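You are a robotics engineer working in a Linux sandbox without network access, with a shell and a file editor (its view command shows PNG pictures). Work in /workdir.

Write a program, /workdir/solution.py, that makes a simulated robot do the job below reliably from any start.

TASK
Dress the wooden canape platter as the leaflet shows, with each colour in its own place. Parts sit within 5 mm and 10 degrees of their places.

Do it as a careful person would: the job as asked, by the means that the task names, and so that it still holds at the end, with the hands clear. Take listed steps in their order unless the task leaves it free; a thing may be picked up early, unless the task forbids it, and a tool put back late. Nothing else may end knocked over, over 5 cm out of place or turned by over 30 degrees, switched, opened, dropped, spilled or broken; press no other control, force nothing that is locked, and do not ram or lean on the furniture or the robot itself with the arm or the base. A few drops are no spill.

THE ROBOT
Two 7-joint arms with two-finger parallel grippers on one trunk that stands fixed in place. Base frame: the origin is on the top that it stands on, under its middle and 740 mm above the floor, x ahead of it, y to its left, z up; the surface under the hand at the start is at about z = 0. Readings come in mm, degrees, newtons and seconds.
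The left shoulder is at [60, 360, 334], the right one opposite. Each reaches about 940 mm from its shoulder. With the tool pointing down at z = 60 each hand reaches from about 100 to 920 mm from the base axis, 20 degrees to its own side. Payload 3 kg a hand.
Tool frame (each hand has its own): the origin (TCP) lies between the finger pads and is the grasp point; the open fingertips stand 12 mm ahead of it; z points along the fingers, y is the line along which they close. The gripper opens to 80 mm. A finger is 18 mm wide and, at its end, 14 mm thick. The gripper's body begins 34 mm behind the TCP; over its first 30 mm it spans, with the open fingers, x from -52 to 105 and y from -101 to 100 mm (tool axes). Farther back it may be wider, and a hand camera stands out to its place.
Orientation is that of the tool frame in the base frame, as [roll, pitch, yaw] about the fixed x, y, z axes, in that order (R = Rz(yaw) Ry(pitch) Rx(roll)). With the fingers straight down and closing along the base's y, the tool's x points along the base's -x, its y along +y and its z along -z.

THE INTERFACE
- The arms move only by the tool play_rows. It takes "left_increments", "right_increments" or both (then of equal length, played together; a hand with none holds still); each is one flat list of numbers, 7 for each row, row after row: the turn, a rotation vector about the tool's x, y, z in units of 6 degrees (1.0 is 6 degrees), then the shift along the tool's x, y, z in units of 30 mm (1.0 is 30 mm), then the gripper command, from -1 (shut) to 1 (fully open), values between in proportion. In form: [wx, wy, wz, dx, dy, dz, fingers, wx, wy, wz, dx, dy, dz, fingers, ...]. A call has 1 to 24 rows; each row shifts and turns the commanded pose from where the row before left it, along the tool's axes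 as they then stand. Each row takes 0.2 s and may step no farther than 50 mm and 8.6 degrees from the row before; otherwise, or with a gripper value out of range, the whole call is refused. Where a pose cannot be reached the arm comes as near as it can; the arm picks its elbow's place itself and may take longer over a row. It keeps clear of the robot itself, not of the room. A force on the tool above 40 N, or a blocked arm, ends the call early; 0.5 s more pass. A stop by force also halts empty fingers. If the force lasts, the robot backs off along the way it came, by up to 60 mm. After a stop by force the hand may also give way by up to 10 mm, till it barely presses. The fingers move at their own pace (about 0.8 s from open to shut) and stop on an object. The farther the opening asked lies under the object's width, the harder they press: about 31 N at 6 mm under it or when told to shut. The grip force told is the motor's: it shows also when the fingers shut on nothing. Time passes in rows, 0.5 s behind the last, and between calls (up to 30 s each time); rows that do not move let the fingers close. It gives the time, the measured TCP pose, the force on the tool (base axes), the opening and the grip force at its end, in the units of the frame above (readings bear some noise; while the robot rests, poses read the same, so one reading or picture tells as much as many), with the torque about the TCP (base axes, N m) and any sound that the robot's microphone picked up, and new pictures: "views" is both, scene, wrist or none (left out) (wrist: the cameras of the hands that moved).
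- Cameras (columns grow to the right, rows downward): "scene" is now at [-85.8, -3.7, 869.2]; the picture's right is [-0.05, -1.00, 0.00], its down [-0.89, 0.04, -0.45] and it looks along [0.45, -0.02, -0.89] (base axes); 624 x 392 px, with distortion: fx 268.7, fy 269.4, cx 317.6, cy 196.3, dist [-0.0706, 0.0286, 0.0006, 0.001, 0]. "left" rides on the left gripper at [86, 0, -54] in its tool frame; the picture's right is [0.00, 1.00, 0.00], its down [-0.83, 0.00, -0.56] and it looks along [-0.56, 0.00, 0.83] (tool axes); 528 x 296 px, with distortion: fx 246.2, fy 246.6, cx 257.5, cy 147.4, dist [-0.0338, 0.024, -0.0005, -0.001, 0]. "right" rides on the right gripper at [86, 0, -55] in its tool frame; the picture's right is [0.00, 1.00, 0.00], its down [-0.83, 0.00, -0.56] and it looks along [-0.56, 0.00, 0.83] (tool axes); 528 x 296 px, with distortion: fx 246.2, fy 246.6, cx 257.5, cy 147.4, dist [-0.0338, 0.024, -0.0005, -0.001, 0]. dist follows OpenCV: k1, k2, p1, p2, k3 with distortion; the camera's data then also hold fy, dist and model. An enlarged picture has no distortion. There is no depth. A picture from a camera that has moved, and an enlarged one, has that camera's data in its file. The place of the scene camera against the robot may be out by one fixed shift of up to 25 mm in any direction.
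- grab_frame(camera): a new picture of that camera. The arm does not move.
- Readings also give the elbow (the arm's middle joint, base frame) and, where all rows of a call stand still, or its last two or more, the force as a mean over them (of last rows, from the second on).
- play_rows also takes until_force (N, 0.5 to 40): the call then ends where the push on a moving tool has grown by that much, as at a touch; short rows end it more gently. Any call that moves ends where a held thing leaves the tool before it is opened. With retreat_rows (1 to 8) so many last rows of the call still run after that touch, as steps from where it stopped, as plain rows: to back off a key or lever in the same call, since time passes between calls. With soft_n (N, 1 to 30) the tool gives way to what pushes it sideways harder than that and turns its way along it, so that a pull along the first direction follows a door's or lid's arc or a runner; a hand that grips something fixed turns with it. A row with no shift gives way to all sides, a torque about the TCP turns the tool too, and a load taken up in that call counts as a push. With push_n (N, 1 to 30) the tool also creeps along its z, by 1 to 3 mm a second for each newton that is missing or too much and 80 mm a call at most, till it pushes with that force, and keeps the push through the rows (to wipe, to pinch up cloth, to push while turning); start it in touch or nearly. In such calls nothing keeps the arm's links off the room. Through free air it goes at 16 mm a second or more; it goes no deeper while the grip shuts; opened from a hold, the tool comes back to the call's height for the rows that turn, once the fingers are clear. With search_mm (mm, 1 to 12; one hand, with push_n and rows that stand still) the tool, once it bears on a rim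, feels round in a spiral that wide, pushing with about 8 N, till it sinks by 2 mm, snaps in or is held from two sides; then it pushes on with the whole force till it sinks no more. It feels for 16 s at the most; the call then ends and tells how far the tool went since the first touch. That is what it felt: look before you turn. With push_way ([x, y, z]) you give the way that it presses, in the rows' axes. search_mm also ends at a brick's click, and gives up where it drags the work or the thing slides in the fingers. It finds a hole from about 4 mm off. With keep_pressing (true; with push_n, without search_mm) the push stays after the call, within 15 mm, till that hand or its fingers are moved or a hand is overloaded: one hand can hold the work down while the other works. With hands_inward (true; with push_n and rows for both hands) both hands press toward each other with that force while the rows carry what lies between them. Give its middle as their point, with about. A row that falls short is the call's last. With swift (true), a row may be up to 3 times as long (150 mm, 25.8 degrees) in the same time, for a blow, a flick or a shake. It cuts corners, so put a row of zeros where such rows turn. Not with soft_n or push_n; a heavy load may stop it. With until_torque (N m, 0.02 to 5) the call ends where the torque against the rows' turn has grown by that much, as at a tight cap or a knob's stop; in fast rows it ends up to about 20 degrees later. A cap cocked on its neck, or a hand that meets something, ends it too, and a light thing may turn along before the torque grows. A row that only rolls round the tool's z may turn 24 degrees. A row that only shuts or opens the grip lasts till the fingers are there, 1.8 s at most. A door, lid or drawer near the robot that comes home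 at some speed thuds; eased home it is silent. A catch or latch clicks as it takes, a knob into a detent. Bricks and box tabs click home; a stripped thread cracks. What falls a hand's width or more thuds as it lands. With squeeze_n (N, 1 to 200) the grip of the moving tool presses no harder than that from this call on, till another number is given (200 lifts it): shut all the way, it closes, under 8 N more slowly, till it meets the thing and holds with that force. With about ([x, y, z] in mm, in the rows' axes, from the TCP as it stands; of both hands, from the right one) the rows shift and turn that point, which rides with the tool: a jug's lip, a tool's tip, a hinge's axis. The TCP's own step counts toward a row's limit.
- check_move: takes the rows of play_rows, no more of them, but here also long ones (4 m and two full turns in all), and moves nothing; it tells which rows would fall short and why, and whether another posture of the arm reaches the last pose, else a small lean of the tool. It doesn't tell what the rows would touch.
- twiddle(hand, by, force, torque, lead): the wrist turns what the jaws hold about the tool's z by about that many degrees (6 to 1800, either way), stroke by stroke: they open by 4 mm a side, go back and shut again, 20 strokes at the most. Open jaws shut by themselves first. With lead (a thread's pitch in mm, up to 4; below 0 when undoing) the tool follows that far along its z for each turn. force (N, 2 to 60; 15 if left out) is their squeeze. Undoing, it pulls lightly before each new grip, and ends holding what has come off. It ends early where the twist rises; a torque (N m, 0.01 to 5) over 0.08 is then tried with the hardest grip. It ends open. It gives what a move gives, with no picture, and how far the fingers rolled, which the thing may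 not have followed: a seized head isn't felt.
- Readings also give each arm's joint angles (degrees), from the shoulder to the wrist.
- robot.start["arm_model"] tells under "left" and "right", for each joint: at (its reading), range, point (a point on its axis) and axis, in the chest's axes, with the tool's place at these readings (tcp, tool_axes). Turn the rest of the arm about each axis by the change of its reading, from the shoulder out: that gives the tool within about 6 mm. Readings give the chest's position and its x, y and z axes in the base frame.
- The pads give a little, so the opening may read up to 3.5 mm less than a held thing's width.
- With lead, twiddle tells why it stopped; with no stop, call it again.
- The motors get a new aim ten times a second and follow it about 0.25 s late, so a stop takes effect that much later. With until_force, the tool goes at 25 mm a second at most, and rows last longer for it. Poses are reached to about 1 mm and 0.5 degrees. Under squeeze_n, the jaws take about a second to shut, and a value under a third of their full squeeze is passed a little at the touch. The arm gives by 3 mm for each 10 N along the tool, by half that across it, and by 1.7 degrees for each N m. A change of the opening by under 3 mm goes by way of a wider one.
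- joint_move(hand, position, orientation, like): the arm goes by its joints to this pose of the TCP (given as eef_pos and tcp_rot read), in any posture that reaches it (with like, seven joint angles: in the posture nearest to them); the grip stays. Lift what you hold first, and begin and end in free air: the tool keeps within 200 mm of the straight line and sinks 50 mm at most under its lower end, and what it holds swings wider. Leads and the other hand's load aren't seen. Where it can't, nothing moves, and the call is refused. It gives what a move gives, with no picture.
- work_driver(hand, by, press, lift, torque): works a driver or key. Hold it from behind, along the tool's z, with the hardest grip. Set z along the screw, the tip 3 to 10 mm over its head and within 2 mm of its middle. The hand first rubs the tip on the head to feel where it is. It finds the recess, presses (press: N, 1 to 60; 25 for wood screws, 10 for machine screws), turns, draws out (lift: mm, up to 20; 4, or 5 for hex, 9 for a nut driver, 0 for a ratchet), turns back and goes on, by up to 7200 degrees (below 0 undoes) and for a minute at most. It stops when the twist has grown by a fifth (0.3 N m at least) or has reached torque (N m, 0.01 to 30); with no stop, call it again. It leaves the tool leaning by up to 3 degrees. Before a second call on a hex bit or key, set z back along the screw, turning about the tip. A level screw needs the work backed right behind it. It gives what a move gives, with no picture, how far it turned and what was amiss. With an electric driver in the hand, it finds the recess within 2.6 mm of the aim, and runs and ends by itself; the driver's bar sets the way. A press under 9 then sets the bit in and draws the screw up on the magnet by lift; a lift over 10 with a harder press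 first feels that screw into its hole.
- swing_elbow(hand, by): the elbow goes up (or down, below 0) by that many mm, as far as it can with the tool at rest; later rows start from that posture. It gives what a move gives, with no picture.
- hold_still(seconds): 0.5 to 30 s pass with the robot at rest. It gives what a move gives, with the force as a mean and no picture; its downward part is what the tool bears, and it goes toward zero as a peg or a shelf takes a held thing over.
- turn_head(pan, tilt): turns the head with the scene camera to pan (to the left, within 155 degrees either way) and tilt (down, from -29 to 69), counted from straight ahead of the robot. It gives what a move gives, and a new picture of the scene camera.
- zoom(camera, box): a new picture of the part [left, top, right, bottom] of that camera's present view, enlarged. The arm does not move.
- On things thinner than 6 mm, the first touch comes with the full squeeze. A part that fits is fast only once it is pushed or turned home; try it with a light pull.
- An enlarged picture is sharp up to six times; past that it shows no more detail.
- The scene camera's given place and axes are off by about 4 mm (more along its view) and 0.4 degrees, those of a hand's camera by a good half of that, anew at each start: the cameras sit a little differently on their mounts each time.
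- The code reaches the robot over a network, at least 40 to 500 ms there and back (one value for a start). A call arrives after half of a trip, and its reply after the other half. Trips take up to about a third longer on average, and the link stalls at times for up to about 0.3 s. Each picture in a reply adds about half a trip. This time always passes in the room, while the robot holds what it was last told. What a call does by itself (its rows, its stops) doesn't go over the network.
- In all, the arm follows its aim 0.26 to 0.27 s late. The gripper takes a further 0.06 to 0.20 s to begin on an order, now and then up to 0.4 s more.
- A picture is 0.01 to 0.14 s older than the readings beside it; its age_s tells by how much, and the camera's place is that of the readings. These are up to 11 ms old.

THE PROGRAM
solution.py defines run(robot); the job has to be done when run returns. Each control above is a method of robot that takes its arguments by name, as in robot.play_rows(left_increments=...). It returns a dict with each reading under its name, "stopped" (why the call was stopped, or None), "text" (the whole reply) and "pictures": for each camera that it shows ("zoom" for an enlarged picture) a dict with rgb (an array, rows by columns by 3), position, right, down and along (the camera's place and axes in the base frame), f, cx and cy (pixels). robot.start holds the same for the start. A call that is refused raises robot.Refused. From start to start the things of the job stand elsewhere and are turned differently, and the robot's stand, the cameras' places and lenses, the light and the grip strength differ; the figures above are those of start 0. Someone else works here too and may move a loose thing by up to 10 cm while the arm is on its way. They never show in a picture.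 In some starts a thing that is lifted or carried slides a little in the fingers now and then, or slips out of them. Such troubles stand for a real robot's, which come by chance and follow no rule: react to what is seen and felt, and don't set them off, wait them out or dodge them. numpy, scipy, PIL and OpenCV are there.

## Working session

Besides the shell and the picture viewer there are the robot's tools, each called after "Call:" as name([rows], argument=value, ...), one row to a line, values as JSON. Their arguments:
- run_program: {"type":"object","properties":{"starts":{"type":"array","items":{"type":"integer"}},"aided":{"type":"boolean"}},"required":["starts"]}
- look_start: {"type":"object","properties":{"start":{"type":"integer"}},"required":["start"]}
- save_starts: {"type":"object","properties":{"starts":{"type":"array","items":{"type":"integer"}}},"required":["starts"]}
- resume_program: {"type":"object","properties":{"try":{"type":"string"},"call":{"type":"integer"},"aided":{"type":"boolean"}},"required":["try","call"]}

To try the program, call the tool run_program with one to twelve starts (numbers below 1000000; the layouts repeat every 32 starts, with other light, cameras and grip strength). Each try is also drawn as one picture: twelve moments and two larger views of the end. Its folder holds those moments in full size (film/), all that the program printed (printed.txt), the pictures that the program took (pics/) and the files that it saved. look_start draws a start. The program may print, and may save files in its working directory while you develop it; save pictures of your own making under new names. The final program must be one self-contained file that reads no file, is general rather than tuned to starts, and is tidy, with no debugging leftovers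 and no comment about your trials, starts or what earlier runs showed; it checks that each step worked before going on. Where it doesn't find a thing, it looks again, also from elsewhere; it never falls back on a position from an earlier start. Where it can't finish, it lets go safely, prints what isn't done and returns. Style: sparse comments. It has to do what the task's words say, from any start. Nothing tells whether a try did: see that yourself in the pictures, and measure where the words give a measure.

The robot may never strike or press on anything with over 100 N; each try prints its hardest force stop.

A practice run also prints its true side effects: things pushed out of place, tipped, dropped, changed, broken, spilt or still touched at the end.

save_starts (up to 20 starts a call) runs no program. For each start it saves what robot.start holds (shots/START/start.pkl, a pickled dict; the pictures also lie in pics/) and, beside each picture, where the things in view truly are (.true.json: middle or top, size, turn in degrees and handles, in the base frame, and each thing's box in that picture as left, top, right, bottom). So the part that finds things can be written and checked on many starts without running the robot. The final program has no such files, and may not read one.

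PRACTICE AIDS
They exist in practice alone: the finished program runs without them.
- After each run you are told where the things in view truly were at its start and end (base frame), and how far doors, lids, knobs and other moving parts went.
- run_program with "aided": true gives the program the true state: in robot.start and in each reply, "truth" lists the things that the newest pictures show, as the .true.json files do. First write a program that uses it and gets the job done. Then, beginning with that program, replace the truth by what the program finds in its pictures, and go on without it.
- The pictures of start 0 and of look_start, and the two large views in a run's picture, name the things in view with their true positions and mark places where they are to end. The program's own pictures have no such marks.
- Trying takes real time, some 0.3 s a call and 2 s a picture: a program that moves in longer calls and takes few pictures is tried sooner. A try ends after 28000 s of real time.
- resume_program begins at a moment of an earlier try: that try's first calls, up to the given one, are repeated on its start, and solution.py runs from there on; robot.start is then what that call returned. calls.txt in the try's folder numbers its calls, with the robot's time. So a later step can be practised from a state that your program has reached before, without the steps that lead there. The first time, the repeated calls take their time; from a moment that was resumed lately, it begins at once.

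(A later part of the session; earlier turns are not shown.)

Call:
run_program(starts=[29,25,11,61], aided=true)

```text
start 29: the program ran to its end; ended at 288 s after 120 calls; force stops 0; side effects: none; picture: runs/022_start29/film.png
truly, at the start (base frame, mm): canape platter middle [380.0, -11.0, 24.0], turned -90.0 degrees; tart shell middle [217.0, 138.0, 8.0], turned -89.0 degrees; beetroot cup middle [215.0, 10.0, 11.0], turned -15.0 degrees; mozzarella pearl middle [186.0, -275.0, 11.0], turned -71.0 degrees; salmon cone middle [563.0, 375.0, 11.0], turned 85.0 degrees; tart shell middle [122.0, 182.0, 8.0], turned 63.0 degrees; cucumber cup middle [218.0, -108.0, 11.0], turned 62.0 degrees; cherry tomato middle [415.0, -420.0, 11.0], turned 91.0 degrees; avocado cone middle [307.0, 393.0, 15.0], turned 132.0 degrees; tart shell middle [263.0, 245.0, 12.0], turned -78.0 degrees; beetroot cup middle [139.0, -121.0, 11.0], turned 80.0 degrees; mozzarella pearl middle [632.0, -264.0, 11.0], turned -37.0 degrees; avocado cone middle [413.0, 391.0, 16.0], turned 150.0 degrees; tart shell middle [268.0, 326.0, 12.0], turned 175.0 degrees; cucumber cup middle [488.0, -52.0, 11.0], turned 108.0 degrees; cherry tomato middle [493.0, -387.0, 11.0], turned 12.0 degrees
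truly, at the end (base frame, mm): canape platter middle [380.0, -11.0, 24.0], turned -90.0 degrees; tart shell middle [217.0, 138.0, 8.0], turned -89.0 degrees; beetroot cup middle [220.0, -6.0, 11.0], turned 74.0 degrees; mozzarella pearl middle [186.0, -275.0, 11.0], turned -71.0 degrees; salmon cone middle [563.0, 375.0, 11.0], turned 85.0 degrees; tart shell middle [122.0, 182.0, 8.0], turned 63.0 degrees; cucumber cup middle [188.0, -153.0, 15.0], turned 162.0 degrees; cherry tomato middle [415.0, -420.0, 11.0], turned 91.0 degrees; avocado cone middle [307.0, 393.0, 15.0], turned 132.0 degrees; tart shell middle [263.0, 245.0, 12.0], turned -78.0 degrees; beetroot cup middle [139.0, -121.0, 11.0], turned 80.0 degrees; mozzarella pearl middle [632.0, -264.0, 11.0], turned -37.0 degrees; avocado cone middle [413.0, 391.0, 16.0], turned 150.0 degrees; tart shell middle [268.0, 326.0, 12.0], turned 175.0 degrees; cucumber cup middle [488.0, -52.0, 11.0], turned 108.0 degrees; cherry tomato middle [493.0, -387.0, 11.0], turned 12.0 degrees
Not done: the platter lacks tart, tart, tart, tart, beetroot, cucumber, beetroot, cucumber, mozzarella, tomato, mozzarella, tomato, salmon, avocado, avocado, salmon.

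start 25: the program ran to its end; ended at 341 s after 146 calls; force stops 0; side effects: none; picture: runs/022_start25/film.png
truly, at the start (base frame, mm): canape platter middle [412.0, 12.0, 24.0], turned -93.0 degrees; tart shell middle [255.0, 340.0, 12.0], turned -110.0 degrees; beetroot cup middle [289.0, -358.0, 11.0], turned -106.0 degrees; mozzarella pearl middle [231.0, 46.0, 11.0], turned 142.0 degrees; salmon cone middle [113.0, 180.0, 11.0], turned -83.0 degrees; tart shell middle [268.0, 119.0, 8.0], turned -162.0 degrees; cucumber cup middle [213.0, -59.0, 11.0], turned -146.0 degrees; cherry tomato middle [209.0, -267.0, 11.0], turned -71.0 degrees; avocado cone middle [673.0, 279.0, 11.0], turned -129.0 degrees; tart shell middle [379.0, 389.0, 8.0], turned -10.0 degrees; beetroot cup middle [528.0, -122.0, 11.0], turned 109.0 degrees; mozzarella pearl middle [286.0, -127.0, 11.0], turned 1.0 degrees; avocado cone middle [454.0, 349.0, 11.0], turned 167.0 degrees; tart shell middle [581.0, 390.0, 8.0], turned 141.0 degrees; cucumber cup middle [453.0, -284.0, 15.0], turned 18.0 degrees; cherry tomato middle [632.0, -308.0, 11.0], turned -120.0 degrees
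truly, at the end (base frame, mm): canape platter middle [412.0, 12.0, 24.0], turned -93.0 degrees; tart shell middle [255.0, 340.0, 12.0], turned -110.0 degrees; beetroot cup middle [289.0, -358.0, 11.0], turned -106.0 degrees; mozzarella pearl middle [231.0, 46.0, 11.0], turned 142.0 degrees; salmon cone middle [113.0, 180.0, 11.0], turned -83.0 degrees; tart shell middle [268.0, 119.0, 8.0], turned -162.0 degrees; cucumber cup middle [243.0, -36.0, 11.0], turned 114.0 degrees; cherry tomato middle [209.0, -267.0, 11.0], turned -71.0 degrees; avocado cone middle [673.0, 279.0, 11.0], turned -129.0 degrees; tart shell middle [379.0, 389.0, 8.0], turned -10.0 degrees; beetroot cup middle [165.0, -145.0, 11.0], turned -19.0 degrees; mozzarella pearl middle [286.0, -127.0, 11.0], turned 1.0 degrees; avocado cone middle [454.0, 349.0, 11.0], turned 167.0 degrees; tart shell middle [625.0, 389.0, 8.0], turned 175.0 degrees; cucumber cup middle [453.0, -284.0, 15.0], turned 18.0 degrees; cherry tomato middle [632.0, -308.0, 11.0], turned -120.0 degrees
Not done: the platter lacks tart, tart, tart, tart, beetroot, cucumber, beetroot, cucumber, mozzarella, tomato, mozzarella, tomato, salmon, avocado, avocado, salmon.

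start 11: the program ran to its end; ended at 302 s after 143 calls; force stops 0; side effects: none; picture: runs/022_start11/film.png
truly, at the start (base frame, mm): canape platter middle [381.0, 10.0, 24.0], turned -87.0 degrees; tart shell middle [255.0, 326.0, 12.0], turned 113.0 degrees; beetroot cup middle [510.0, -113.0, 11.0], turned -95.0 degrees; mozzarella pearl middle [180.0, -254.0, 11.0], turned -35.0 degrees; salmon cone middle [471.0, 359.0, 11.0], turned -91.0 degrees; tart shell middle [351.0, 336.0, 12.0], turned -12.0 degrees; cucumber cup middle [216.0, 11.0, 11.0], turned 169.0 degrees; cherry tomato middle [190.0, -131.0, 11.0], turned 96.0 degrees; avocado cone middle [493.0, -14.0, 11.0], turned 129.0 degrees; tart shell middle [637.0, 274.0, 8.0], turned 139.0 degrees; beetroot cup middle [159.0, -55.0, 11.0], turned 96.0 degrees; mozzarella pearl middle [273.0, 21.0, 11.0], turned 103.0 degrees; avocado cone middle [359.0, 409.0, 11.0], turned 57.0 degrees; tart shell middle [235.0, 110.0, 8.0], turned 133.0 degrees; cucumber cup middle [359.0, -313.0, 15.0], turned 173.0 degrees; cherry tomato middle [509.0, -64.0, 11.0], turned -55.0 degrees
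truly, at the end (base frame, mm): canape platter middle [381.0, 10.0, 24.0], turned -87.0 degrees; tart shell middle [255.0, 326.0, 12.0], turned 113.0 degrees; beetroot cup middle [257.0, -61.0, 11.0], turned -18.0 degrees; mozzarella pearl middle [180.0, -254.0, 11.0], turned -35.0 degrees; salmon cone middle [471.0, 359.0, 11.0], turned -91.0 degrees; tart shell middle [351.0, 336.0, 12.0], turned -12.0 degrees; cucumber cup middle [187.0, 21.0, 11.0], turned 157.0 degrees; cherry tomato middle [190.0, -131.0, 11.0], turned 96.0 degrees; avocado cone middle [493.0, -14.0, 11.0], turned 129.0 degrees; tart shell middle [604.0, 400.0, 8.0], turned 34.0 degrees; beetroot cup middle [159.0, -55.0, 11.0], turned 96.0 degrees; mozzarella pearl middle [273.0, 21.0, 11.0], turned 103.0 degrees; avocado cone middle [359.0, 409.0, 11.0], turned 57.0 degrees; tart shell middle [235.0, 110.0, 8.0], turned 133.0 degrees; cucumber cup middle [359.0, -313.0, 15.0], turned 173.0 degrees; cherry tomato middle [509.0, -64.0, 11.0], turned -55.0 degrees
Not done: the platter lacks tart, tart, tart, tart, beetroot, cucumber, beetroot, cucumber, mozzarella, tomato, mozzarella, tomato, salmon, avocado, avocado, salmon.

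start 61: the program ran to its end; ended at 332 s after 161 calls; force stops 0; side effects: none; picture: runs/022_start61/film.png
truly, at the start (base frame, mm): canape platter middle [380.0, -11.0, 24.0], turned -90.0 degrees; tart shell middle [217.0, 138.0, 8.0], turned -89.0 degrees; beetroot cup middle [215.0, 10.0, 11.0], turned -15.0 degrees; mozzarella pearl middle [186.0, -275.0, 11.0], turned -71.0 degrees; salmon cone middle [563.0, 375.0, 11.0], turned 85.0 degrees; tart shell middle [122.0, 182.0, 8.0], turned 63.0 degrees; cucumber cup middle [218.0, -108.0, 11.0], turned 62.0 degrees; cherry tomato middle [415.0, -420.0, 11.0], turned 91.0 degrees; avocado cone middle [307.0, 393.0, 15.0], turned 132.0 degrees; tart shell middle [263.0, 245.0, 12.0], turned -78.0 degrees; beetroot cup middle [139.0, -121.0, 11.0], turned 80.0 degrees; mozzarella pearl middle [632.0, -264.0, 11.0], turned -37.0 degrees; avocado cone middle [413.0, 391.0, 16.0], turned 150.0 degrees; tart shell middle [268.0, 326.0, 12.0], turned 175.0 degrees; cucumber cup middle [488.0, -52.0, 11.0], turned 108.0 degrees; cherry tomato middle [493.0, -387.0, 11.0], turned 12.0 degrees
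truly, at the end (base frame, mm): canape platter middle [380.0, -11.0, 24.0], turned -90.0 degrees; tart shell middle [236.0, -81.0, 8.0], turned 139.0 degrees; beetroot cup middle [213.0, -17.0, 11.0], turned -14.0 degrees; mozzarella pearl middle [186.0, -275.0, 11.0], turned -71.0 degrees; salmon cone middle [563.0, 375.0, 11.0], turned 85.0 degrees; tart shell middle [122.0, 182.0, 8.0], turned 63.0 degrees; cucumber cup middle [175.0, 71.0, 11.0], turned -34.0 degrees; avocado cone middle [307.0, 393.0, 15.0], turned 132.0 degrees; tart shell middle [263.0, 245.0, 12.0], turned -78.0 degrees; beetroot cup middle [139.0, -121.0, 11.0], turned 80.0 degrees; mozzarella pearl middle [632.0, -264.0, 11.0], turned -37.0 degrees; avocado cone middle [413.0, 391.0, 16.0], turned 150.0 degrees; tart shell middle [268.0, 326.0, 12.0], turned 175.0 degrees; cucumber cup middle [488.0, -52.0, 11.0], turned 108.0 degrees; cherry tomato middle [493.0, -387.0, 11.0], turned 12.0 degrees; salmon cone middle [501.0, 132.0, 11.0], turned 97.0 degrees
Not done: the platter lacks tart, tart, tart, tart, beetroot, cucumber, beetroot, cucumber, mozzarella, tomato, mozzarella, tomato, salmon, avocado, avocado, salmon.
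```

```bash
cd /workdir; ls; ls src tmp runs | head -150; wc -l src/*.py; cat build.sh
```

```text
__pycache__
build.sh
pics
runs
shots
solution.py
src
start0
tmp
runs:
002_start1
004_start5
005_start5
006_start5
007_start5
008_start5
009_start0
009_start1
009_start14
009_start2
009_start3
009_start4
009_start6
009_start7
010_start0
010_start1
010_start14
010_start7
011_start34
011_start35
011_start36
011_start38
011_start45
011_start48
011_start54
011_start60
012_start0
012_start2
012_start5
012_start7
013_start5
014_start0
014_start1
014_start23
014_start5
015_start0
015_start1
015_start10
015_start11
015_start2
015_start3
015_start4
015_start5
015_start6
015_start7
015_start8
015_start9
016_start0
016_start1
016_start10
016_start23
016_start3
016_start4
016_start5
016_start6
016_start8
016_start9
017_start0
017_start29
018_start29
019_start9
020_start9
021_start10
021_start2
021_start23
021_start29
021_start3
022_start11
022_start25
022_start29
022_start61

src:
a_head.py
b_things.py
c_arm.py
d_view.py
e_find.py
f_parts.py
g_world.py
h_plan.py
h_q_grasp.py
i_hand.py
j_job.py
k_work.py
z_dev.py

tmp:
an.py
c1.py
cal.py
col.pkl
col.py
dev.py
dev_backup.py
e1.py
e2.py
e3.py
ev.py
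fake.py
g.png
grid.py
lay.png
lay.py
lays.py
lg.sh
lib0.py
m0.png
m12.png
m18.png
m24.png
m30.png
m6.png
mont.py
o1.txt
o2.txt
p1.py
probe.py
show.py
show2.py
src_016
st.py
sub.py
sv.py
t.py
t2.py
t3.py
t4.py
t5.py
t6.py
x_cones.py
x_flip.py
   69 src/a_head.py
  128 src/b_things.py
   92 src/c_arm.py
  168 src/d_view.py
  144 src/e_find.py
  118 src/f_parts.py
  134 src/g_world.py
  126 src/h_plan.py
  234 src/h_q_grasp.py
  113 src/i_hand.py
  116 src/j_job.py
  309 src/k_work.py
   76 src/z_dev.py
 1827 total
#!/bin/sh
cd /workdir; if [ "$1" = dev ]; then cat src/[a-z]_*.py > solution.py; else cat src/[a-y]_*.py > solution.py; fi; python -m py_compile solution.py && wc -l solution.py
```

```bash
cd /workdir; cat tmp/x_flip.py; cat tmp/an.py
```

```text
ZOOMS = []
def _zoom(self, hand, part, view, label):
    c = view.project(part.middle + 10 * UP); r = 20 * view.focal[0] / length(view.position - part.middle)
    z = self.link.robot.zoom(camera=hand.name, box=[int(c[0] - r), int(c[1] - r), int(c[0] + r), int(c[1] + r)])["pictures"]["zoom"]
    t = _true(part); ZOOMS.append(dict(pic=z, foot=part.foot, axis=part.axis, kind=part.kind, tilt=t and t["tilt"], view=len(LOG) - 1, tool=view.tool))
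    pickle.dump(ZOOMS, open("zooms.pkl", "wb"))

def _refind(self, part, zoom=False):
    view = self.look(part.middle, 250); self.world.take_stock(view)
    part = min((p for p in self.world.loose if p.kind == part.kind), key=lambda p: length(p.middle - part.middle))
    note("hover", part, view)
    if zoom and abs(part.axis[2]) > 0.8: _zoom(self, next(h for h in self.hands if h.name == LOG[-1]["hand"]), part, view, "")
    return part

def _flips(self):
    self.take_in_room(); world = self.world; self.leave = lambda: 0
    self.search(lambda: not world.lacking())
    def room(c):
        w = copy(world); w.loose = [p for p in world.loose if p is not c]
        return w.room(c.middle[None], 0, floor=False)[0] - 0.5 * max(0, 230 - c.middle[0])
    target = world.place(world.slots[0])
    def right(part):
        hand, stop = self.plan(part, target, self.hands); note("plan", hand.name, stop.cost, stop.R[:, 2] * 100, stop.direct)
        self.pick_up(hand, part, stop)
        if part.shape == "tart": hand.view(); t = _true(hand.load); log("lifted", t and t["tilt"], hand.opening)
        self.put_aside(hand); return _refind(self, world.loose[-1], True)
    for kind in ("beetroot", "cucumber", "tart"):
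      try:
        world.tumbled.add(kind)
        part = _refind(self, max((p for p in world.loose if p.kind == kind), key=room), kind != "tart")
        if kind != "tart":
            world.loose.remove(part); part = part.reversed(); world.loose.append(part)
            for _ in range(4):
                part = right(part)
                if not part.lying: break
            for _ in range(2):
                self.travel(next(h for h in self.hands if not h.parked), PARKED) if _ else 0
                v = self.look(part.middle + [0, 0, 0], 200, [self.hands[_]]); _zoom(self, self.hands[_], part, v, "")
        else:
            opts = [(self.planner(h).pick_up(part, Hold(0, 42, 19), h.joints), h) for h in self.hands]
            stop, hand = min((o for o in opts if o[0]), key=lambda o: o[0].cost)
            self.pick_up(hand, part, stop); pl = self.planner(hand)
            p = pl.aside(hand.held, swing(hand.held.axis, UP), hand.joints).p * [1, 1, 0] + 125 * UP
            R = TURNS @ turn("y", -92) @ DOWN; P = np.tile(p, (36, 1))
            q, c = pl.postures(P, R, hand.joints, 8); c[pl.hand_room(P, R, 60) < 3] = np.inf; log("drop", c.min(), p)
            self.travel(hand, q[c.argmin()]); load = hand.load; hand.held = None; hand.set_fingers(70); hand.rise(40)
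            load = Part(kind, load.foot * [1, 1, 0]); part = _refind(self, load)
            _around(self, part, hand)
            for _ in range(3):
                if part.lying: part = right(part)
      except Exception as e:
        log(traceback.format_exc()[-300:])
        for hand in self.hands:
            if hand.held: self.put_aside(hand)
Job.dress = _flips
# python tmp/an.py run [from_view] [to_view] [all]  : anomalies only
import sys,re
run=sys.argv[1]; lo=int(sys.argv[2]) if len(sys.argv)>2 else 0; hi=int(sys.argv[3]) if len(sys.argv)>3 else 9999; every=len(sys.argv)>4
for l in open(f'/workdir/runs/{run}/log.txt'):
    m=re.match(r'\[(\d+)s v(-?\d+)\] (.*)',l)
    if not m: print(l.rstrip()[:160]); continue
    v=int(m[2]); t=m[3]
    if not lo<=v<=hi or t.startswith('  stock') or t.startswith('leaflet'): continue
    t=re.sub(r'np\.float64|array|np\.','',t); t=re.sub(r'\s+',' ',t).replace('[ ','[').replace(' ]',']').replace('true tilt','T').replace('score','s').replace('shift(tool)','sh').replace('. ',' ').replace('.]',']').replace('.,',',')
    num=lambda s:[float(x) for x in re.findall(r'-?\d+\.?\d*',s)]
    w=t.split()[0]; show=True
    if w in('hover','held','placed'):
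        e=re.findall(r'err \[([^\]]*)\]',t); s=float(re.search(r' s ([\d.]+)',t)[1]); T=re.search(r' T (\d+)',t)
        big=any(max(map(abs,num(x)))>3.2 for x in e if num(x))
        tilt=w!='hover' and T and int(T[1])>4 and t.split()[1] not in('mozzarella','tomato')
        s0=re.search(r's0 ([\d.]+)',t); off=re.search(r'off \[([^\]]*)\]',t)
        show=big or s<0.4 or tilt or (s0 and float(s0[1])<0.5 and s>float(s0[1])+.2) or (off and sum(x*x for x in num(off[1]))>16)
        if t.split()[1] not in('salmon','avocado'): t=re.sub(r' yaw -?[\d.]+','',t)
        t=re.sub(r'prior tilt [\d.]+( yaw -?[\d.]+)?','prior',t); t=re.sub(r'\] t[rue ]*t?[ilt]* open','] open',t)
    elif w=='plan': c=re.search(r'\(\(?([\d.]+)',t); show=not c or float(c[1])>12
    elif w=='lowered': show=abs(num(t)[2])>3.4
    elif w=='shut': show=False
    elif w=='platter': show='anew' in t or num(t)[-1]>2.5 and 'middle' not in t and '([' not in t
    if w=='stopped': t=re.sub(r'stopped (\w+) stopped (in row \d+ )?',r'STOP \1 ',t)[:90]
    if show or every: print(f'v{v}',t[:175])
```

```bash
cd /workdir; cat src/a_head.py src/b_things.py src/c_arm.py src/d_view.py
```

```text
"""Dress the canape platter as its leaflet shows. Units: mm, degrees, newtons; base frame."""
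from contextlib import suppress
from copy import copy
from dataclasses import dataclass, field, replace
from heapq import heappop, heappush

import cv2
import numpy as np
from scipy import ndimage
from scipy.sparse.csgraph import dijkstra
from scipy.spatial.transform import Rotation

UP = np.array([0.0, 0.0, 1.0])
DOWN = np.diag([-1.0, 1.0, -1.0])
FAR = 1e4


def turn(axis, degrees):
    return Rotation.from_euler(axis, degrees, degrees=True).as_matrix()


def length(v):
    return np.sqrt((v * v).sum(-1))


def unit(v):
    return v / np.maximum(length(v), 1e-9)[..., None]


def heading(degrees):
    return np.array([np.cos(np.radians(degrees)), np.sin(np.radians(degrees)), 0.0])


def angle(a, b):
    return np.degrees(np.arccos(np.clip(a @ b, -1, 1)))


def swing(a, b):
    """The shortest turn that takes the direction a to b."""
    axis = np.cross(a, b if abs(a @ b) < 1 - 1e-10 else [0.6, 0.8, 0])
    return Rotation.from_rotvec(unit(axis) * angle(a, b), degrees=True).as_matrix()


def ring(count):
    angles = np.arange(count) * 2 * np.pi / count
    return np.stack([np.cos(angles), np.sin(angles), 0 * angles], 1)


def lattice(*axes):
    return np.stack(np.meshgrid(*axes, indexing="ij"), -1).reshape(-1, len(axes)).astype(float)


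def balls(xs, ys, zs, radius):
    centres = lattice(xs, ys, zs)
    return np.c_[centres, np.full(len(centres), radius)]


def carried(points, p, R):
    """Where points of the tool lie at each of its poses."""
    return np.einsum("nij,kj->nki", R, points) + p[:, None]


def ramp(value, low, high):
    return np.clip((value - low) / (high - low), 0, 1)


def outside(excess):
    """Signed distance to a box, from the excess over each of its pairs of faces."""
    return length(np.maximum(excess, 0)) + np.minimum(excess.max(-1), 0)


# ---------------------------------------------------------------- the things

SHAPE = {"tart": "tart", "beetroot": "cup", "cucumber": "cup", "mozzarella": "ball", "tomato": "ball",
         "salmon": "cone", "avocado": "cone"}

# Rows of (height, radius) from foot to top.
PROFILE = {
    "tart": np.array([(0, 19.1), (14.5, 24.6)]),
    "cup": np.array([(0, 14.4), (21, 14.4)]),
    "ball": np.array([(10.5 - 11.3 * np.cos(a), 11.3 * np.sin(a)) for a in np.linspace(0.42, 3.0, 8)]),
    "cone": np.array([(0, 2.6), (67, 15.6), (80, 12), (90, 1)]),
}

# The platter's own frame: x along it, y toward its ridge.
COLUMNS = (-108, -36, 36, 108)
RECESS, HOLE, DECK, RIDGE = -30, 44, 20, 48

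# The leaflet's steps in their order: the row, the height of the parts' feet and of the rim
# that they sit in, and what goes in each column.
STEPS = [(RECESS, 15, 20, ("tart", "tart", "tart", "tart")),
         (RECESS, 19, 30, ("beetroot", "cucumber", "beetroot", "cucumber")),
         (RECESS, 36, 40, ("mozzarella", "tomato", "mozzarella", "tomato")),
         (HOLE, 22, 49, ("salmon", "avocado", "avocado", "salmon"))]


def on_platter(platter, local):
    return np.asarray(local, float) @ turn("z", platter[2]).T + [platter[0], platter[1], 0]


@dataclass(eq=False)
class Part:
    kind: str
    foot: np.ndarray
    axis: np.ndarray = field(default_factory=UP.copy)
    hidden_under: float = -FAR
    score: float = 0.0
    seen_from: float = FAR

    @property
    def shape(self):
        return SHAPE[self.kind]

    @property
    def profile(self):
        return PROFILE[self.shape]

    @property
    def middle(self):
        return self.foot + self.axis * self.profile[-1, 0] / 2

    @property
    def width(self):
        return 2 * self.profile[:, 1].max()

    @property
    def lying(self):
        return self.axis[2] < 0.8

    @property
    def bottom(self):
        heights, radii = self.profile.T
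        return (self.foot[2] + heights * self.axis[2] - radii * length(self.axis[:2])).min()

    def moved(self, R, shift):
        return Part(self.kind, R @ self.foot + shift, R @ self.axis)

    def reversed(self):
        return replace(self, foot=2 * self.middle - self.foot, axis=-self.axis)

    def distance(self, points):
        heights, radii = self.profile.T
        along = (points - self.foot) @ self.axis
        across = length(points - self.foot - along[..., None] * self.axis)
        ends = np.maximum(heights[0] - along, along - heights[-1])
        return outside(np.stack([across - np.interp(along, heights, radii), ends], -1))

    def balls(self):
        """The part's bulk as rows of (x, y, z, radius)."""
        if self.shape == "tart":
            local = np.c_[17 * ring(8) + [0, 0, 8], np.full(8, 8)]
        elif self.shape == "cone":
            local = np.array([(0, 0, h, 2.6 + 0.19 * h) for h in (3, 11, 21, 34, 50, 70)])
        else:
            local = np.array([(0, 0, 11, self.width / 2)])
        return np.c_[local[:, :3] @ swing(UP, self.axis).T + self.foot, local[:, 3]]


@dataclass(eq=False)
class Slot:
    kind: str
    local: tuple
    rim: float
    filled: bool = False


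class Block:
    """The space between pairs of faces; the columns of axes are their normals."""

    def __init__(self, low, high, origin=(0, 0, 0), axes=np.eye(3)):
        self.low, self.high, self.origin, self.axes = np.array(low), np.array(high), np.array(origin), axes

    def distance(self, points):
        local = (points - self.origin) @ self.axes
        return outside(np.maximum(self.low - local, local - self.high))


class Column:
    def __init__(self, x, y, radius, top):
        self.at, self.radius, self.top = np.array([x, y]), radius, top

    def distance(self, points):
        return outside(np.stack([length(points[..., :2] - self.at) - self.radius, points[..., 2] - self.top], -1))


LEAFLET_HALF, LEAFLET_SLOPE = 211, np.array([np.sin(np.radians(25)), 0, np.cos(np.radians(25))])


def leaflet_block(leaflet):
    """A leaflet with its supports; leaflet is (x, y, yaw) of the middle of its foot."""
    faces = np.stack([np.cross([0, 1, 0], LEAFLET_SLOPE), [0, 1, 0], UP], 1)
    return Block([0, -LEAFLET_HALF, -FAR], [FAR, LEAFLET_HALF, 270], [*leaflet[:2], 0], turn("z", leaflet[2]) @ faces)


def platter_blocks(platter):
    place = [*platter[:2], 0], turn("z", platter[2])
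    return [Block([-150, -70, -FAR], [150, 70, DECK], *place), Block([-140, 26, -FAR], [140, 62, RIDGE], *place)]

# ---------------------------------------------------------------- the arm's shape and reach

# The gripper without its fingers, as balls (x, y, z, radius) in the tool frame.
PALM = np.vstack([
    balls([-10, 10], np.linspace(-91, 91, 13), [-45], 11),
    balls([0], np.linspace(-80, 80, 7), [-62, -95], 27),
    balls([-20, 20], [-40, 0, 40], [-60], 13),
    balls([-43], [-10, 10], [-53, -75], 11),
    balls([91], [-5, 5], [-58], 14), balls([83], [0], [-65], 17), balls([55], [0], [-78], 12),
    balls([0], [-75, 75], [-128], 27),
    balls([0], [0], [-130, -165], 46),
])


def fingers(opening):
    one = np.vstack([balls([-5.5, 0, 5.5], [3.5, 11], [8.5, 2, -4], 3.6),
                     balls([-5.5, 5.5], [16], [-13], 5), balls([-6, 6], [21.5], [-21, -29], 5.5),
                     balls([-6, 6], [12], [-29], 5.5)])
    one[:, 1] += opening / 2
    return np.vstack([one, one * [1, -1, 1, 1]])


class Arm:
    """Kinematics of one arm for many postures at once; joint angles in degrees."""

    def __init__(self, start, name):
        model, chest = start["arm_model"][name], np.array(start["chest position"])
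        self.name, self.at = name, np.array(model["at"])
        self.low, self.high = np.array(model["range"]).T
        self.points, self.axes = np.array(model["point"]) + chest, unit(np.array(model["axis"]))
        self.tcp, self.tool = np.array(model["tcp"]) + chest, np.array(model["tool_axes"]).T
        self.cross = np.array([np.cross(np.eye(3), a) for a in self.axes])
        shoulder, _, upper, elbow, wrist, _, flange = self.points
        a, self.side = self.axes, np.sign(shoulder[1])
        fore, plate = a[4] * np.sign((wrist - elbow) @ a[4]), -self.side * a[5]
        links = [(1, shoulder + s * a[1], 62) for s in (-68, 0, 68)]
        links += [(2, shoulder + s * (upper - shoulder), 64) for s in (0.3, 0.55, 0.8)]
        links += [(3, elbow + s * a[3], 60) for s in (-55, 0, 55)]
        links += [(4, wrist - s * fore, 60) for s in (350, 300, 240, 180)]
        links += [(4, wrist - s * fore + t * plate, 50) for s, t in ((120, 65), (60, 80), (0, 80))]
        links += [(5, wrist, 56), (5, flange - 100 * self.tool[:, 2], 50), (5, flange - 145 * self.tool[:, 2], 48)]
        self.link = np.array([k for k, _, _ in links])
        self.centres = np.array([c for _, c, _ in links])
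        self.radii = np.array([r for _, _, r in links], float)

    def chain(self, q):
        """Rotation and shift of every link, from where it lay at the model's reading."""
        angle = np.radians(np.atleast_2d(q) - self.at)[:, :, None, None]
        own = np.eye(3) + np.sin(angle) * self.cross + (1 - np.cos(angle)) * (self.cross @ self.cross)
        R, t = np.empty_like(own), np.empty(own.shape[:3])
        last_R, last_t = np.eye(3), np.zeros(3)
        for k, point in enumerate(self.points):
            R[:, k] = last_R @ own[:, k]
            t[:, k] = last_t + last_R @ point - R[:, k] @ point
            last_R, last_t = R[:, k], t[:, k]
        return R, t

    def pose(self, q):
        R, t = self.chain(q)
        return R[:, 6] @ self.tcp + t[:, 6], R[:, 6] @ self.tool

    def body(self, q):
        R, t = self.chain(q)
        return np.einsum("nkij,kj->nki", R[:, self.link], self.centres) + t[:, self.link]

    def own_room(self, body, hand, radii):
        """How far the hand's balls and the wrist stay from the links above them."""
        def gap(centres, sizes, count):
            apart = length(centres[:, :, None] - body[:, None, :count]) - sizes[:, None] - self.radii[:count]
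            return apart.min((1, 2))
        return np.minimum(gap(hand, radii, 13), gap(body[:, 13:], self.radii[13:], 6))

    def solve(self, p, R, q, rounds=30, ease=0.0):
        """Postures near q for the tool poses (p, R), and which of them reach theirs."""
        q = np.array(q, float)
        for i in range(rounds + 1):
            links, shifts = self.chain(q)
            tcp = links[:, 6] @ self.tcp + shifts[:, 6]
            miss = Rotation.from_matrix(R @ (links[:, 6] @ self.tool).transpose(0, 2, 1)).as_rotvec()
            error = np.c_[(p - tcp) / 300, miss]
            if i == rounds:
                return q, np.abs(error).max(1) < 0.003
            axes = np.einsum("nkij,kj->nki", links, self.axes)
            points = np.einsum("nkij,kj->nki", links, self.points) + shifts
            J = np.concatenate([np.cross(axes, tcp[:, None] - points) / 300, axes], 2).transpose(0, 2, 1)
            push = np.exp((self.low - q) / 15) - np.exp((q - self.high) / 15)
            push = push * (ease if i < rounds - 5 else 0.0)
            wanted = (error - np.einsum("nij,nj->ni", J, push))[:, :, None]
            step = push + np.einsum("nij,ni->nj", J, np.linalg.solve(J @ J.transpose(0, 2, 1) + 1e-3 * np.eye(6), wanted)[:, :, 0])
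            step *= np.minimum(1, 0.5 / np.maximum(np.abs(step).max(1, keepdims=True), 1e-9))
            q = np.clip(q + np.degrees(step), self.low, self.high)


# ---------------------------------------------------------------- pictures

def tints(rgb):
    """Red less green, green less blue, and brightness; shade changes the first two little."""
    r, g, b = np.moveaxis(rgb.astype(np.float32), -1, 0)
    return np.stack([r - g, g - b, (r + g + b) / 3], -1)


def table_tint(rgb, guess=None):
    colours = cv2.blur(tints(rgb), (3, 3)).reshape(-1, 3)
    a, b, light = colours.T
    usable = (light > 65) & (light < 190)
    if guess is None:
        warm = usable & (a > 5) & (b > 0.8 * a) & (a + b > np.percentile((a + b)[usable], 55))
        guess = np.median(colours[warm], 0)
    near = usable & (np.hypot(a - guess[0], b - guess[1]) < 8)
    return np.median(colours[near], 0) if near.mean() > 0.05 else guess


# Colours as they differ from the table's: hue, its tolerance, and the least and greatest strength.
COLOUR = {"tart": (60, 28, 16, FAR), "avocado": (124, 16, 28, FAR), "cucumber": (160, 22, 20, FAR),
          "salmon": (-4, 17, 27, 66), "tomato": (-10, 16, 62, FAR), "beetroot": (-56, 34, 38, FAR),
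          "mozzarella": (218, 24, 10, 28), "table": (0, FAR, 0, 10)}


def likeness(kind, colour):
    """How well each colour fits a kind of thing, from 0 to 1."""
    hue, tolerance, least, most = COLOUR[kind]
    a, b, light = np.moveaxis(colour, -1, 0)
    strength, off = np.hypot(a, b), np.abs((np.degrees(np.arctan2(b, a)) - hue + 180) % 360 - 180)
    like = ramp(off, tolerance + 4, tolerance - 4) * ramp(strength, 1.12 * most, 0.88 * most)
    like *= ramp(strength, 0.8 * least - 1, 1.2 * least)
    return like * ramp(light, 35, 55) if kind in ("table", "mozzarella", "salmon") else like


def read(image, pixels):
    """Values between pixel centres; zero outside the picture."""
    flat = pixels.reshape(-1, 2).astype(np.float32)
    rows = np.resize(flat, (len(flat) // 1024 + 1, 1024, 2))
    values = cv2.remap(image, rows, None, cv2.INTER_LINEAR).reshape(-1, *image.shape[2:])
    return values[:len(flat)].reshape(pixels.shape[:-1] + image.shape[2:])


class View:
    """A hand camera's picture. tool and mount are (position, axes): of the tool, and of the camera on it."""

    def __init__(self, picture, tool, opening, mount, tint):
        self.focal = np.array([picture["f"], picture.get("fy", picture["f"])])
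        self.middle = np.array([picture["cx"], picture["cy"]])
        self.lens = picture.get("dist", np.zeros(5))
        self.tool, self.opening = tool, opening
        self.position, self.axes = tool[0] + tool[1] @ mount[0], tool[1] @ mount[1]
        self.tint = table_tint(picture["rgb"], tint)
        self.raw = cv2.GaussianBlur(tints(picture["rgb"]), (0, 0), 0.6)
        self.colour, light = self.raw.copy(), self.raw[..., 2:]
        self.colour[..., :2] -= self.tint[:2] * (1 - np.exp(-light / 25))
        self.colour[..., :2] *= 120 / (np.minimum(light, 110) + 30)
        self.open = np.ones(self.colour.shape[:2], np.float32)
        for finger in np.split(fingers(opening), 2):
            pad = finger[:, 2] > -6
            for piece in (finger[pad], finger[~pad | (np.abs(finger[:, 1]) > opening / 2 + 8)]):
                self.hide(np.c_[piece[:, :3] @ tool[1].T + tool[0], piece[:, 3]])
        self.unmasked = self.open.copy()

    def project(self, points):
        local = (points - self.position) @ self.axes
        depth = np.maximum(local[..., 2], 1e-3)
        x, y = np.clip(local[..., 0] / depth, -20, 20), np.clip(local[..., 1] / depth, -20, 20)
        k1, k2, p1, p2, k3 = self.lens
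        r = np.minimum(x * x + y * y, 1.7)
        grow = 1 + r * (k1 + r * (k2 + r * k3))
        bent = [x * grow + 2 * p1 * x * y + p2 * (r + 2 * x * x), y * grow + p1 * (r + 2 * y * y) + 2 * p2 * x * y]
        return np.stack(bent, -1) * self.focal + self.middle

    def hide(self, solid):
        """Mark what lies behind the hull of these balls as out of sight."""
        solid = solid[(solid[:, :3] - self.position) @ self.axes[:, 2] > 1.2 * solid[:, 3] + 20]
        if len(solid):
            ray = unit(solid[:, :3] - self.position)
            across = unit(np.cross(ray, self.axes[:, 0]))
            rims = ring(10)[:, :2] @ np.stack([across, np.cross(ray, across)], 1) * (solid[:, 3, None, None] + 1.5)
            pixels = self.project(solid[:, None, :3] + rims).reshape(-1, 2)
            cv2.fillConvexPoly(self.open, cv2.convexHull(pixels.round().astype(np.int32)), 0)

    def without(self, parts):
        view = copy(self)
        view.open = self.open.copy()
        for part in parts:
            view.hide(part.balls() + [0, 0, 0, 1])
        return view

    def at(self, image, points):
        return read(image, self.project(points))

    def sees(self, points):
        return self.at(self.open, points) > 0.99

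    def like(self, kind):
        light = self.colour[..., 2] / np.float32(self.tint[2])
        if kind == "dark":
            return ramp(light, 0.72, 0.55) * (1 - 0.5 * self.like("table"))
        if kind == "paper":
            return ramp(light, 0.9, 1.1) * (1 - self.like("table"))
        return likeness(kind, self.colour)


def find_edges(view, points, tangents, inward, span, kind):
    """Search across a model's outline for the picture's edge: its pixel, normal and strength.

    inward holds points on the side of the edge that has the colour of kind, or is the darker one.
    """
    pixels = view.project(points)
    normals = unit(view.project(points + 0.5 * tangents) - pixels)[:, ::-1] * [1, -1]
    normals *= np.sign(((pixels - view.project(inward)) * normals).sum(1))[:, None]
    steps = np.arange(-span - 3, span + 3.01, 0.5)
    lines = pixels[:, None] + steps[:, None] * normals[:, None]
    colour = read(view.colour, lines)
    slope = ndimage.gaussian_filter1d(read(view.raw, lines), 1.2, axis=1, order=1) * 2
    if kind == "dark":
        strength = 60 * slope[..., 2] / (colour[..., 2] + 20)
    else:
        like, pale = likeness(kind, colour), kind == "mozzarella"
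        if SHAPE[kind] == "cone":
            like = np.maximum(like, likeness("tart", colour))
        inner, outer = np.maximum(np.roll(like, 3, 1), np.roll(like, 5, 1)), np.roll(like, -4, 1)
        if kind == "tart":  # the glare of a tray fades pastry to the table's colour
            wood = likeness("table", colour)
            inner = np.maximum(inner, 0.6 * np.roll(wood, 4, 1) * (1 - np.roll(wood, -4, 1)))
        strength = length(slope * [1, 1, 1 if pale else 0.2]) * inner * (1 - (0.3 if pale else 0.9) * outer)
    strength *= read(view.open, lines) > 0.99
    peak = (strength * (1 - 0.4 * (steps / (span + 2)) ** 2))[:, 6:-6].argmax(1) + 6
    before, best, after = (strength[np.arange(len(peak)), peak + k] for k in (-1, 0, 1))
    shift = np.clip(0.5 * (before - after) / np.minimum(before + after - 2 * best, -1e-6), -1, 1)
    return pixels + (steps[peak] + 0.5 * shift)[:, None] * normals, normals, best


def fit_outline(views, outline, start, slack, spans):
    """Fit a model to edges. Gives its numbers and, for each view, the share of its outline that was met.

    outline(numbers, view) lists pieces (points, tangents, inward points, kind), with zero tangents
    where the outline is not to be seen. slack is how far each number is expected to stray from start;
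    spans are the widths of the search, in pixels.
    """
    start, slack = np.array(start, float), np.array(slack, float)
    x, each = np.zeros(len(start)), np.eye(len(start))

    def pieces(x):
        return [(k, *piece) for k, view in enumerate(views) for piece in outline(start + x * slack, view)]

    def misses(model):
        return ((np.concatenate([views[k].project(points) for k, points, *_ in model]) - pixels) * normals).sum(1)

    for span in spans:
        model = pieces(x)
        found = [(*find_edges(views[k], points, tangents, inward, span, kind), tangents.any(1),
                  views[k].sees(points), np.full(len(points), k)) for k, points, tangents, inward, kind in model]
        pixels, normals, strength, facing, seen, owner = (np.concatenate(column) for column in zip(*found))
        good = facing & seen & (strength > 2.5)
        miss = misses(model)
        slopes = np.stack([misses(pieces(x + 0.01 * way)) - miss for way in each], 1) / 0.01
        for soft in np.geomspace(span, 0.3 + 0.12 * span, 6):
            weighted = slopes.T * good / (1 + (miss / soft) ** 2)
            step = -np.linalg.solve(weighted @ slopes + each, weighted @ miss + x)
            x, miss = x + step, miss + slopes @ step
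    met, in_sight, whole = (np.bincount(owner, mask) for mask in (good & (np.abs(miss) < 0.65 * span), facing & seen, facing))
    return start + x * slack, met / np.maximum(in_sight, 0.3 * whole + 1)
```

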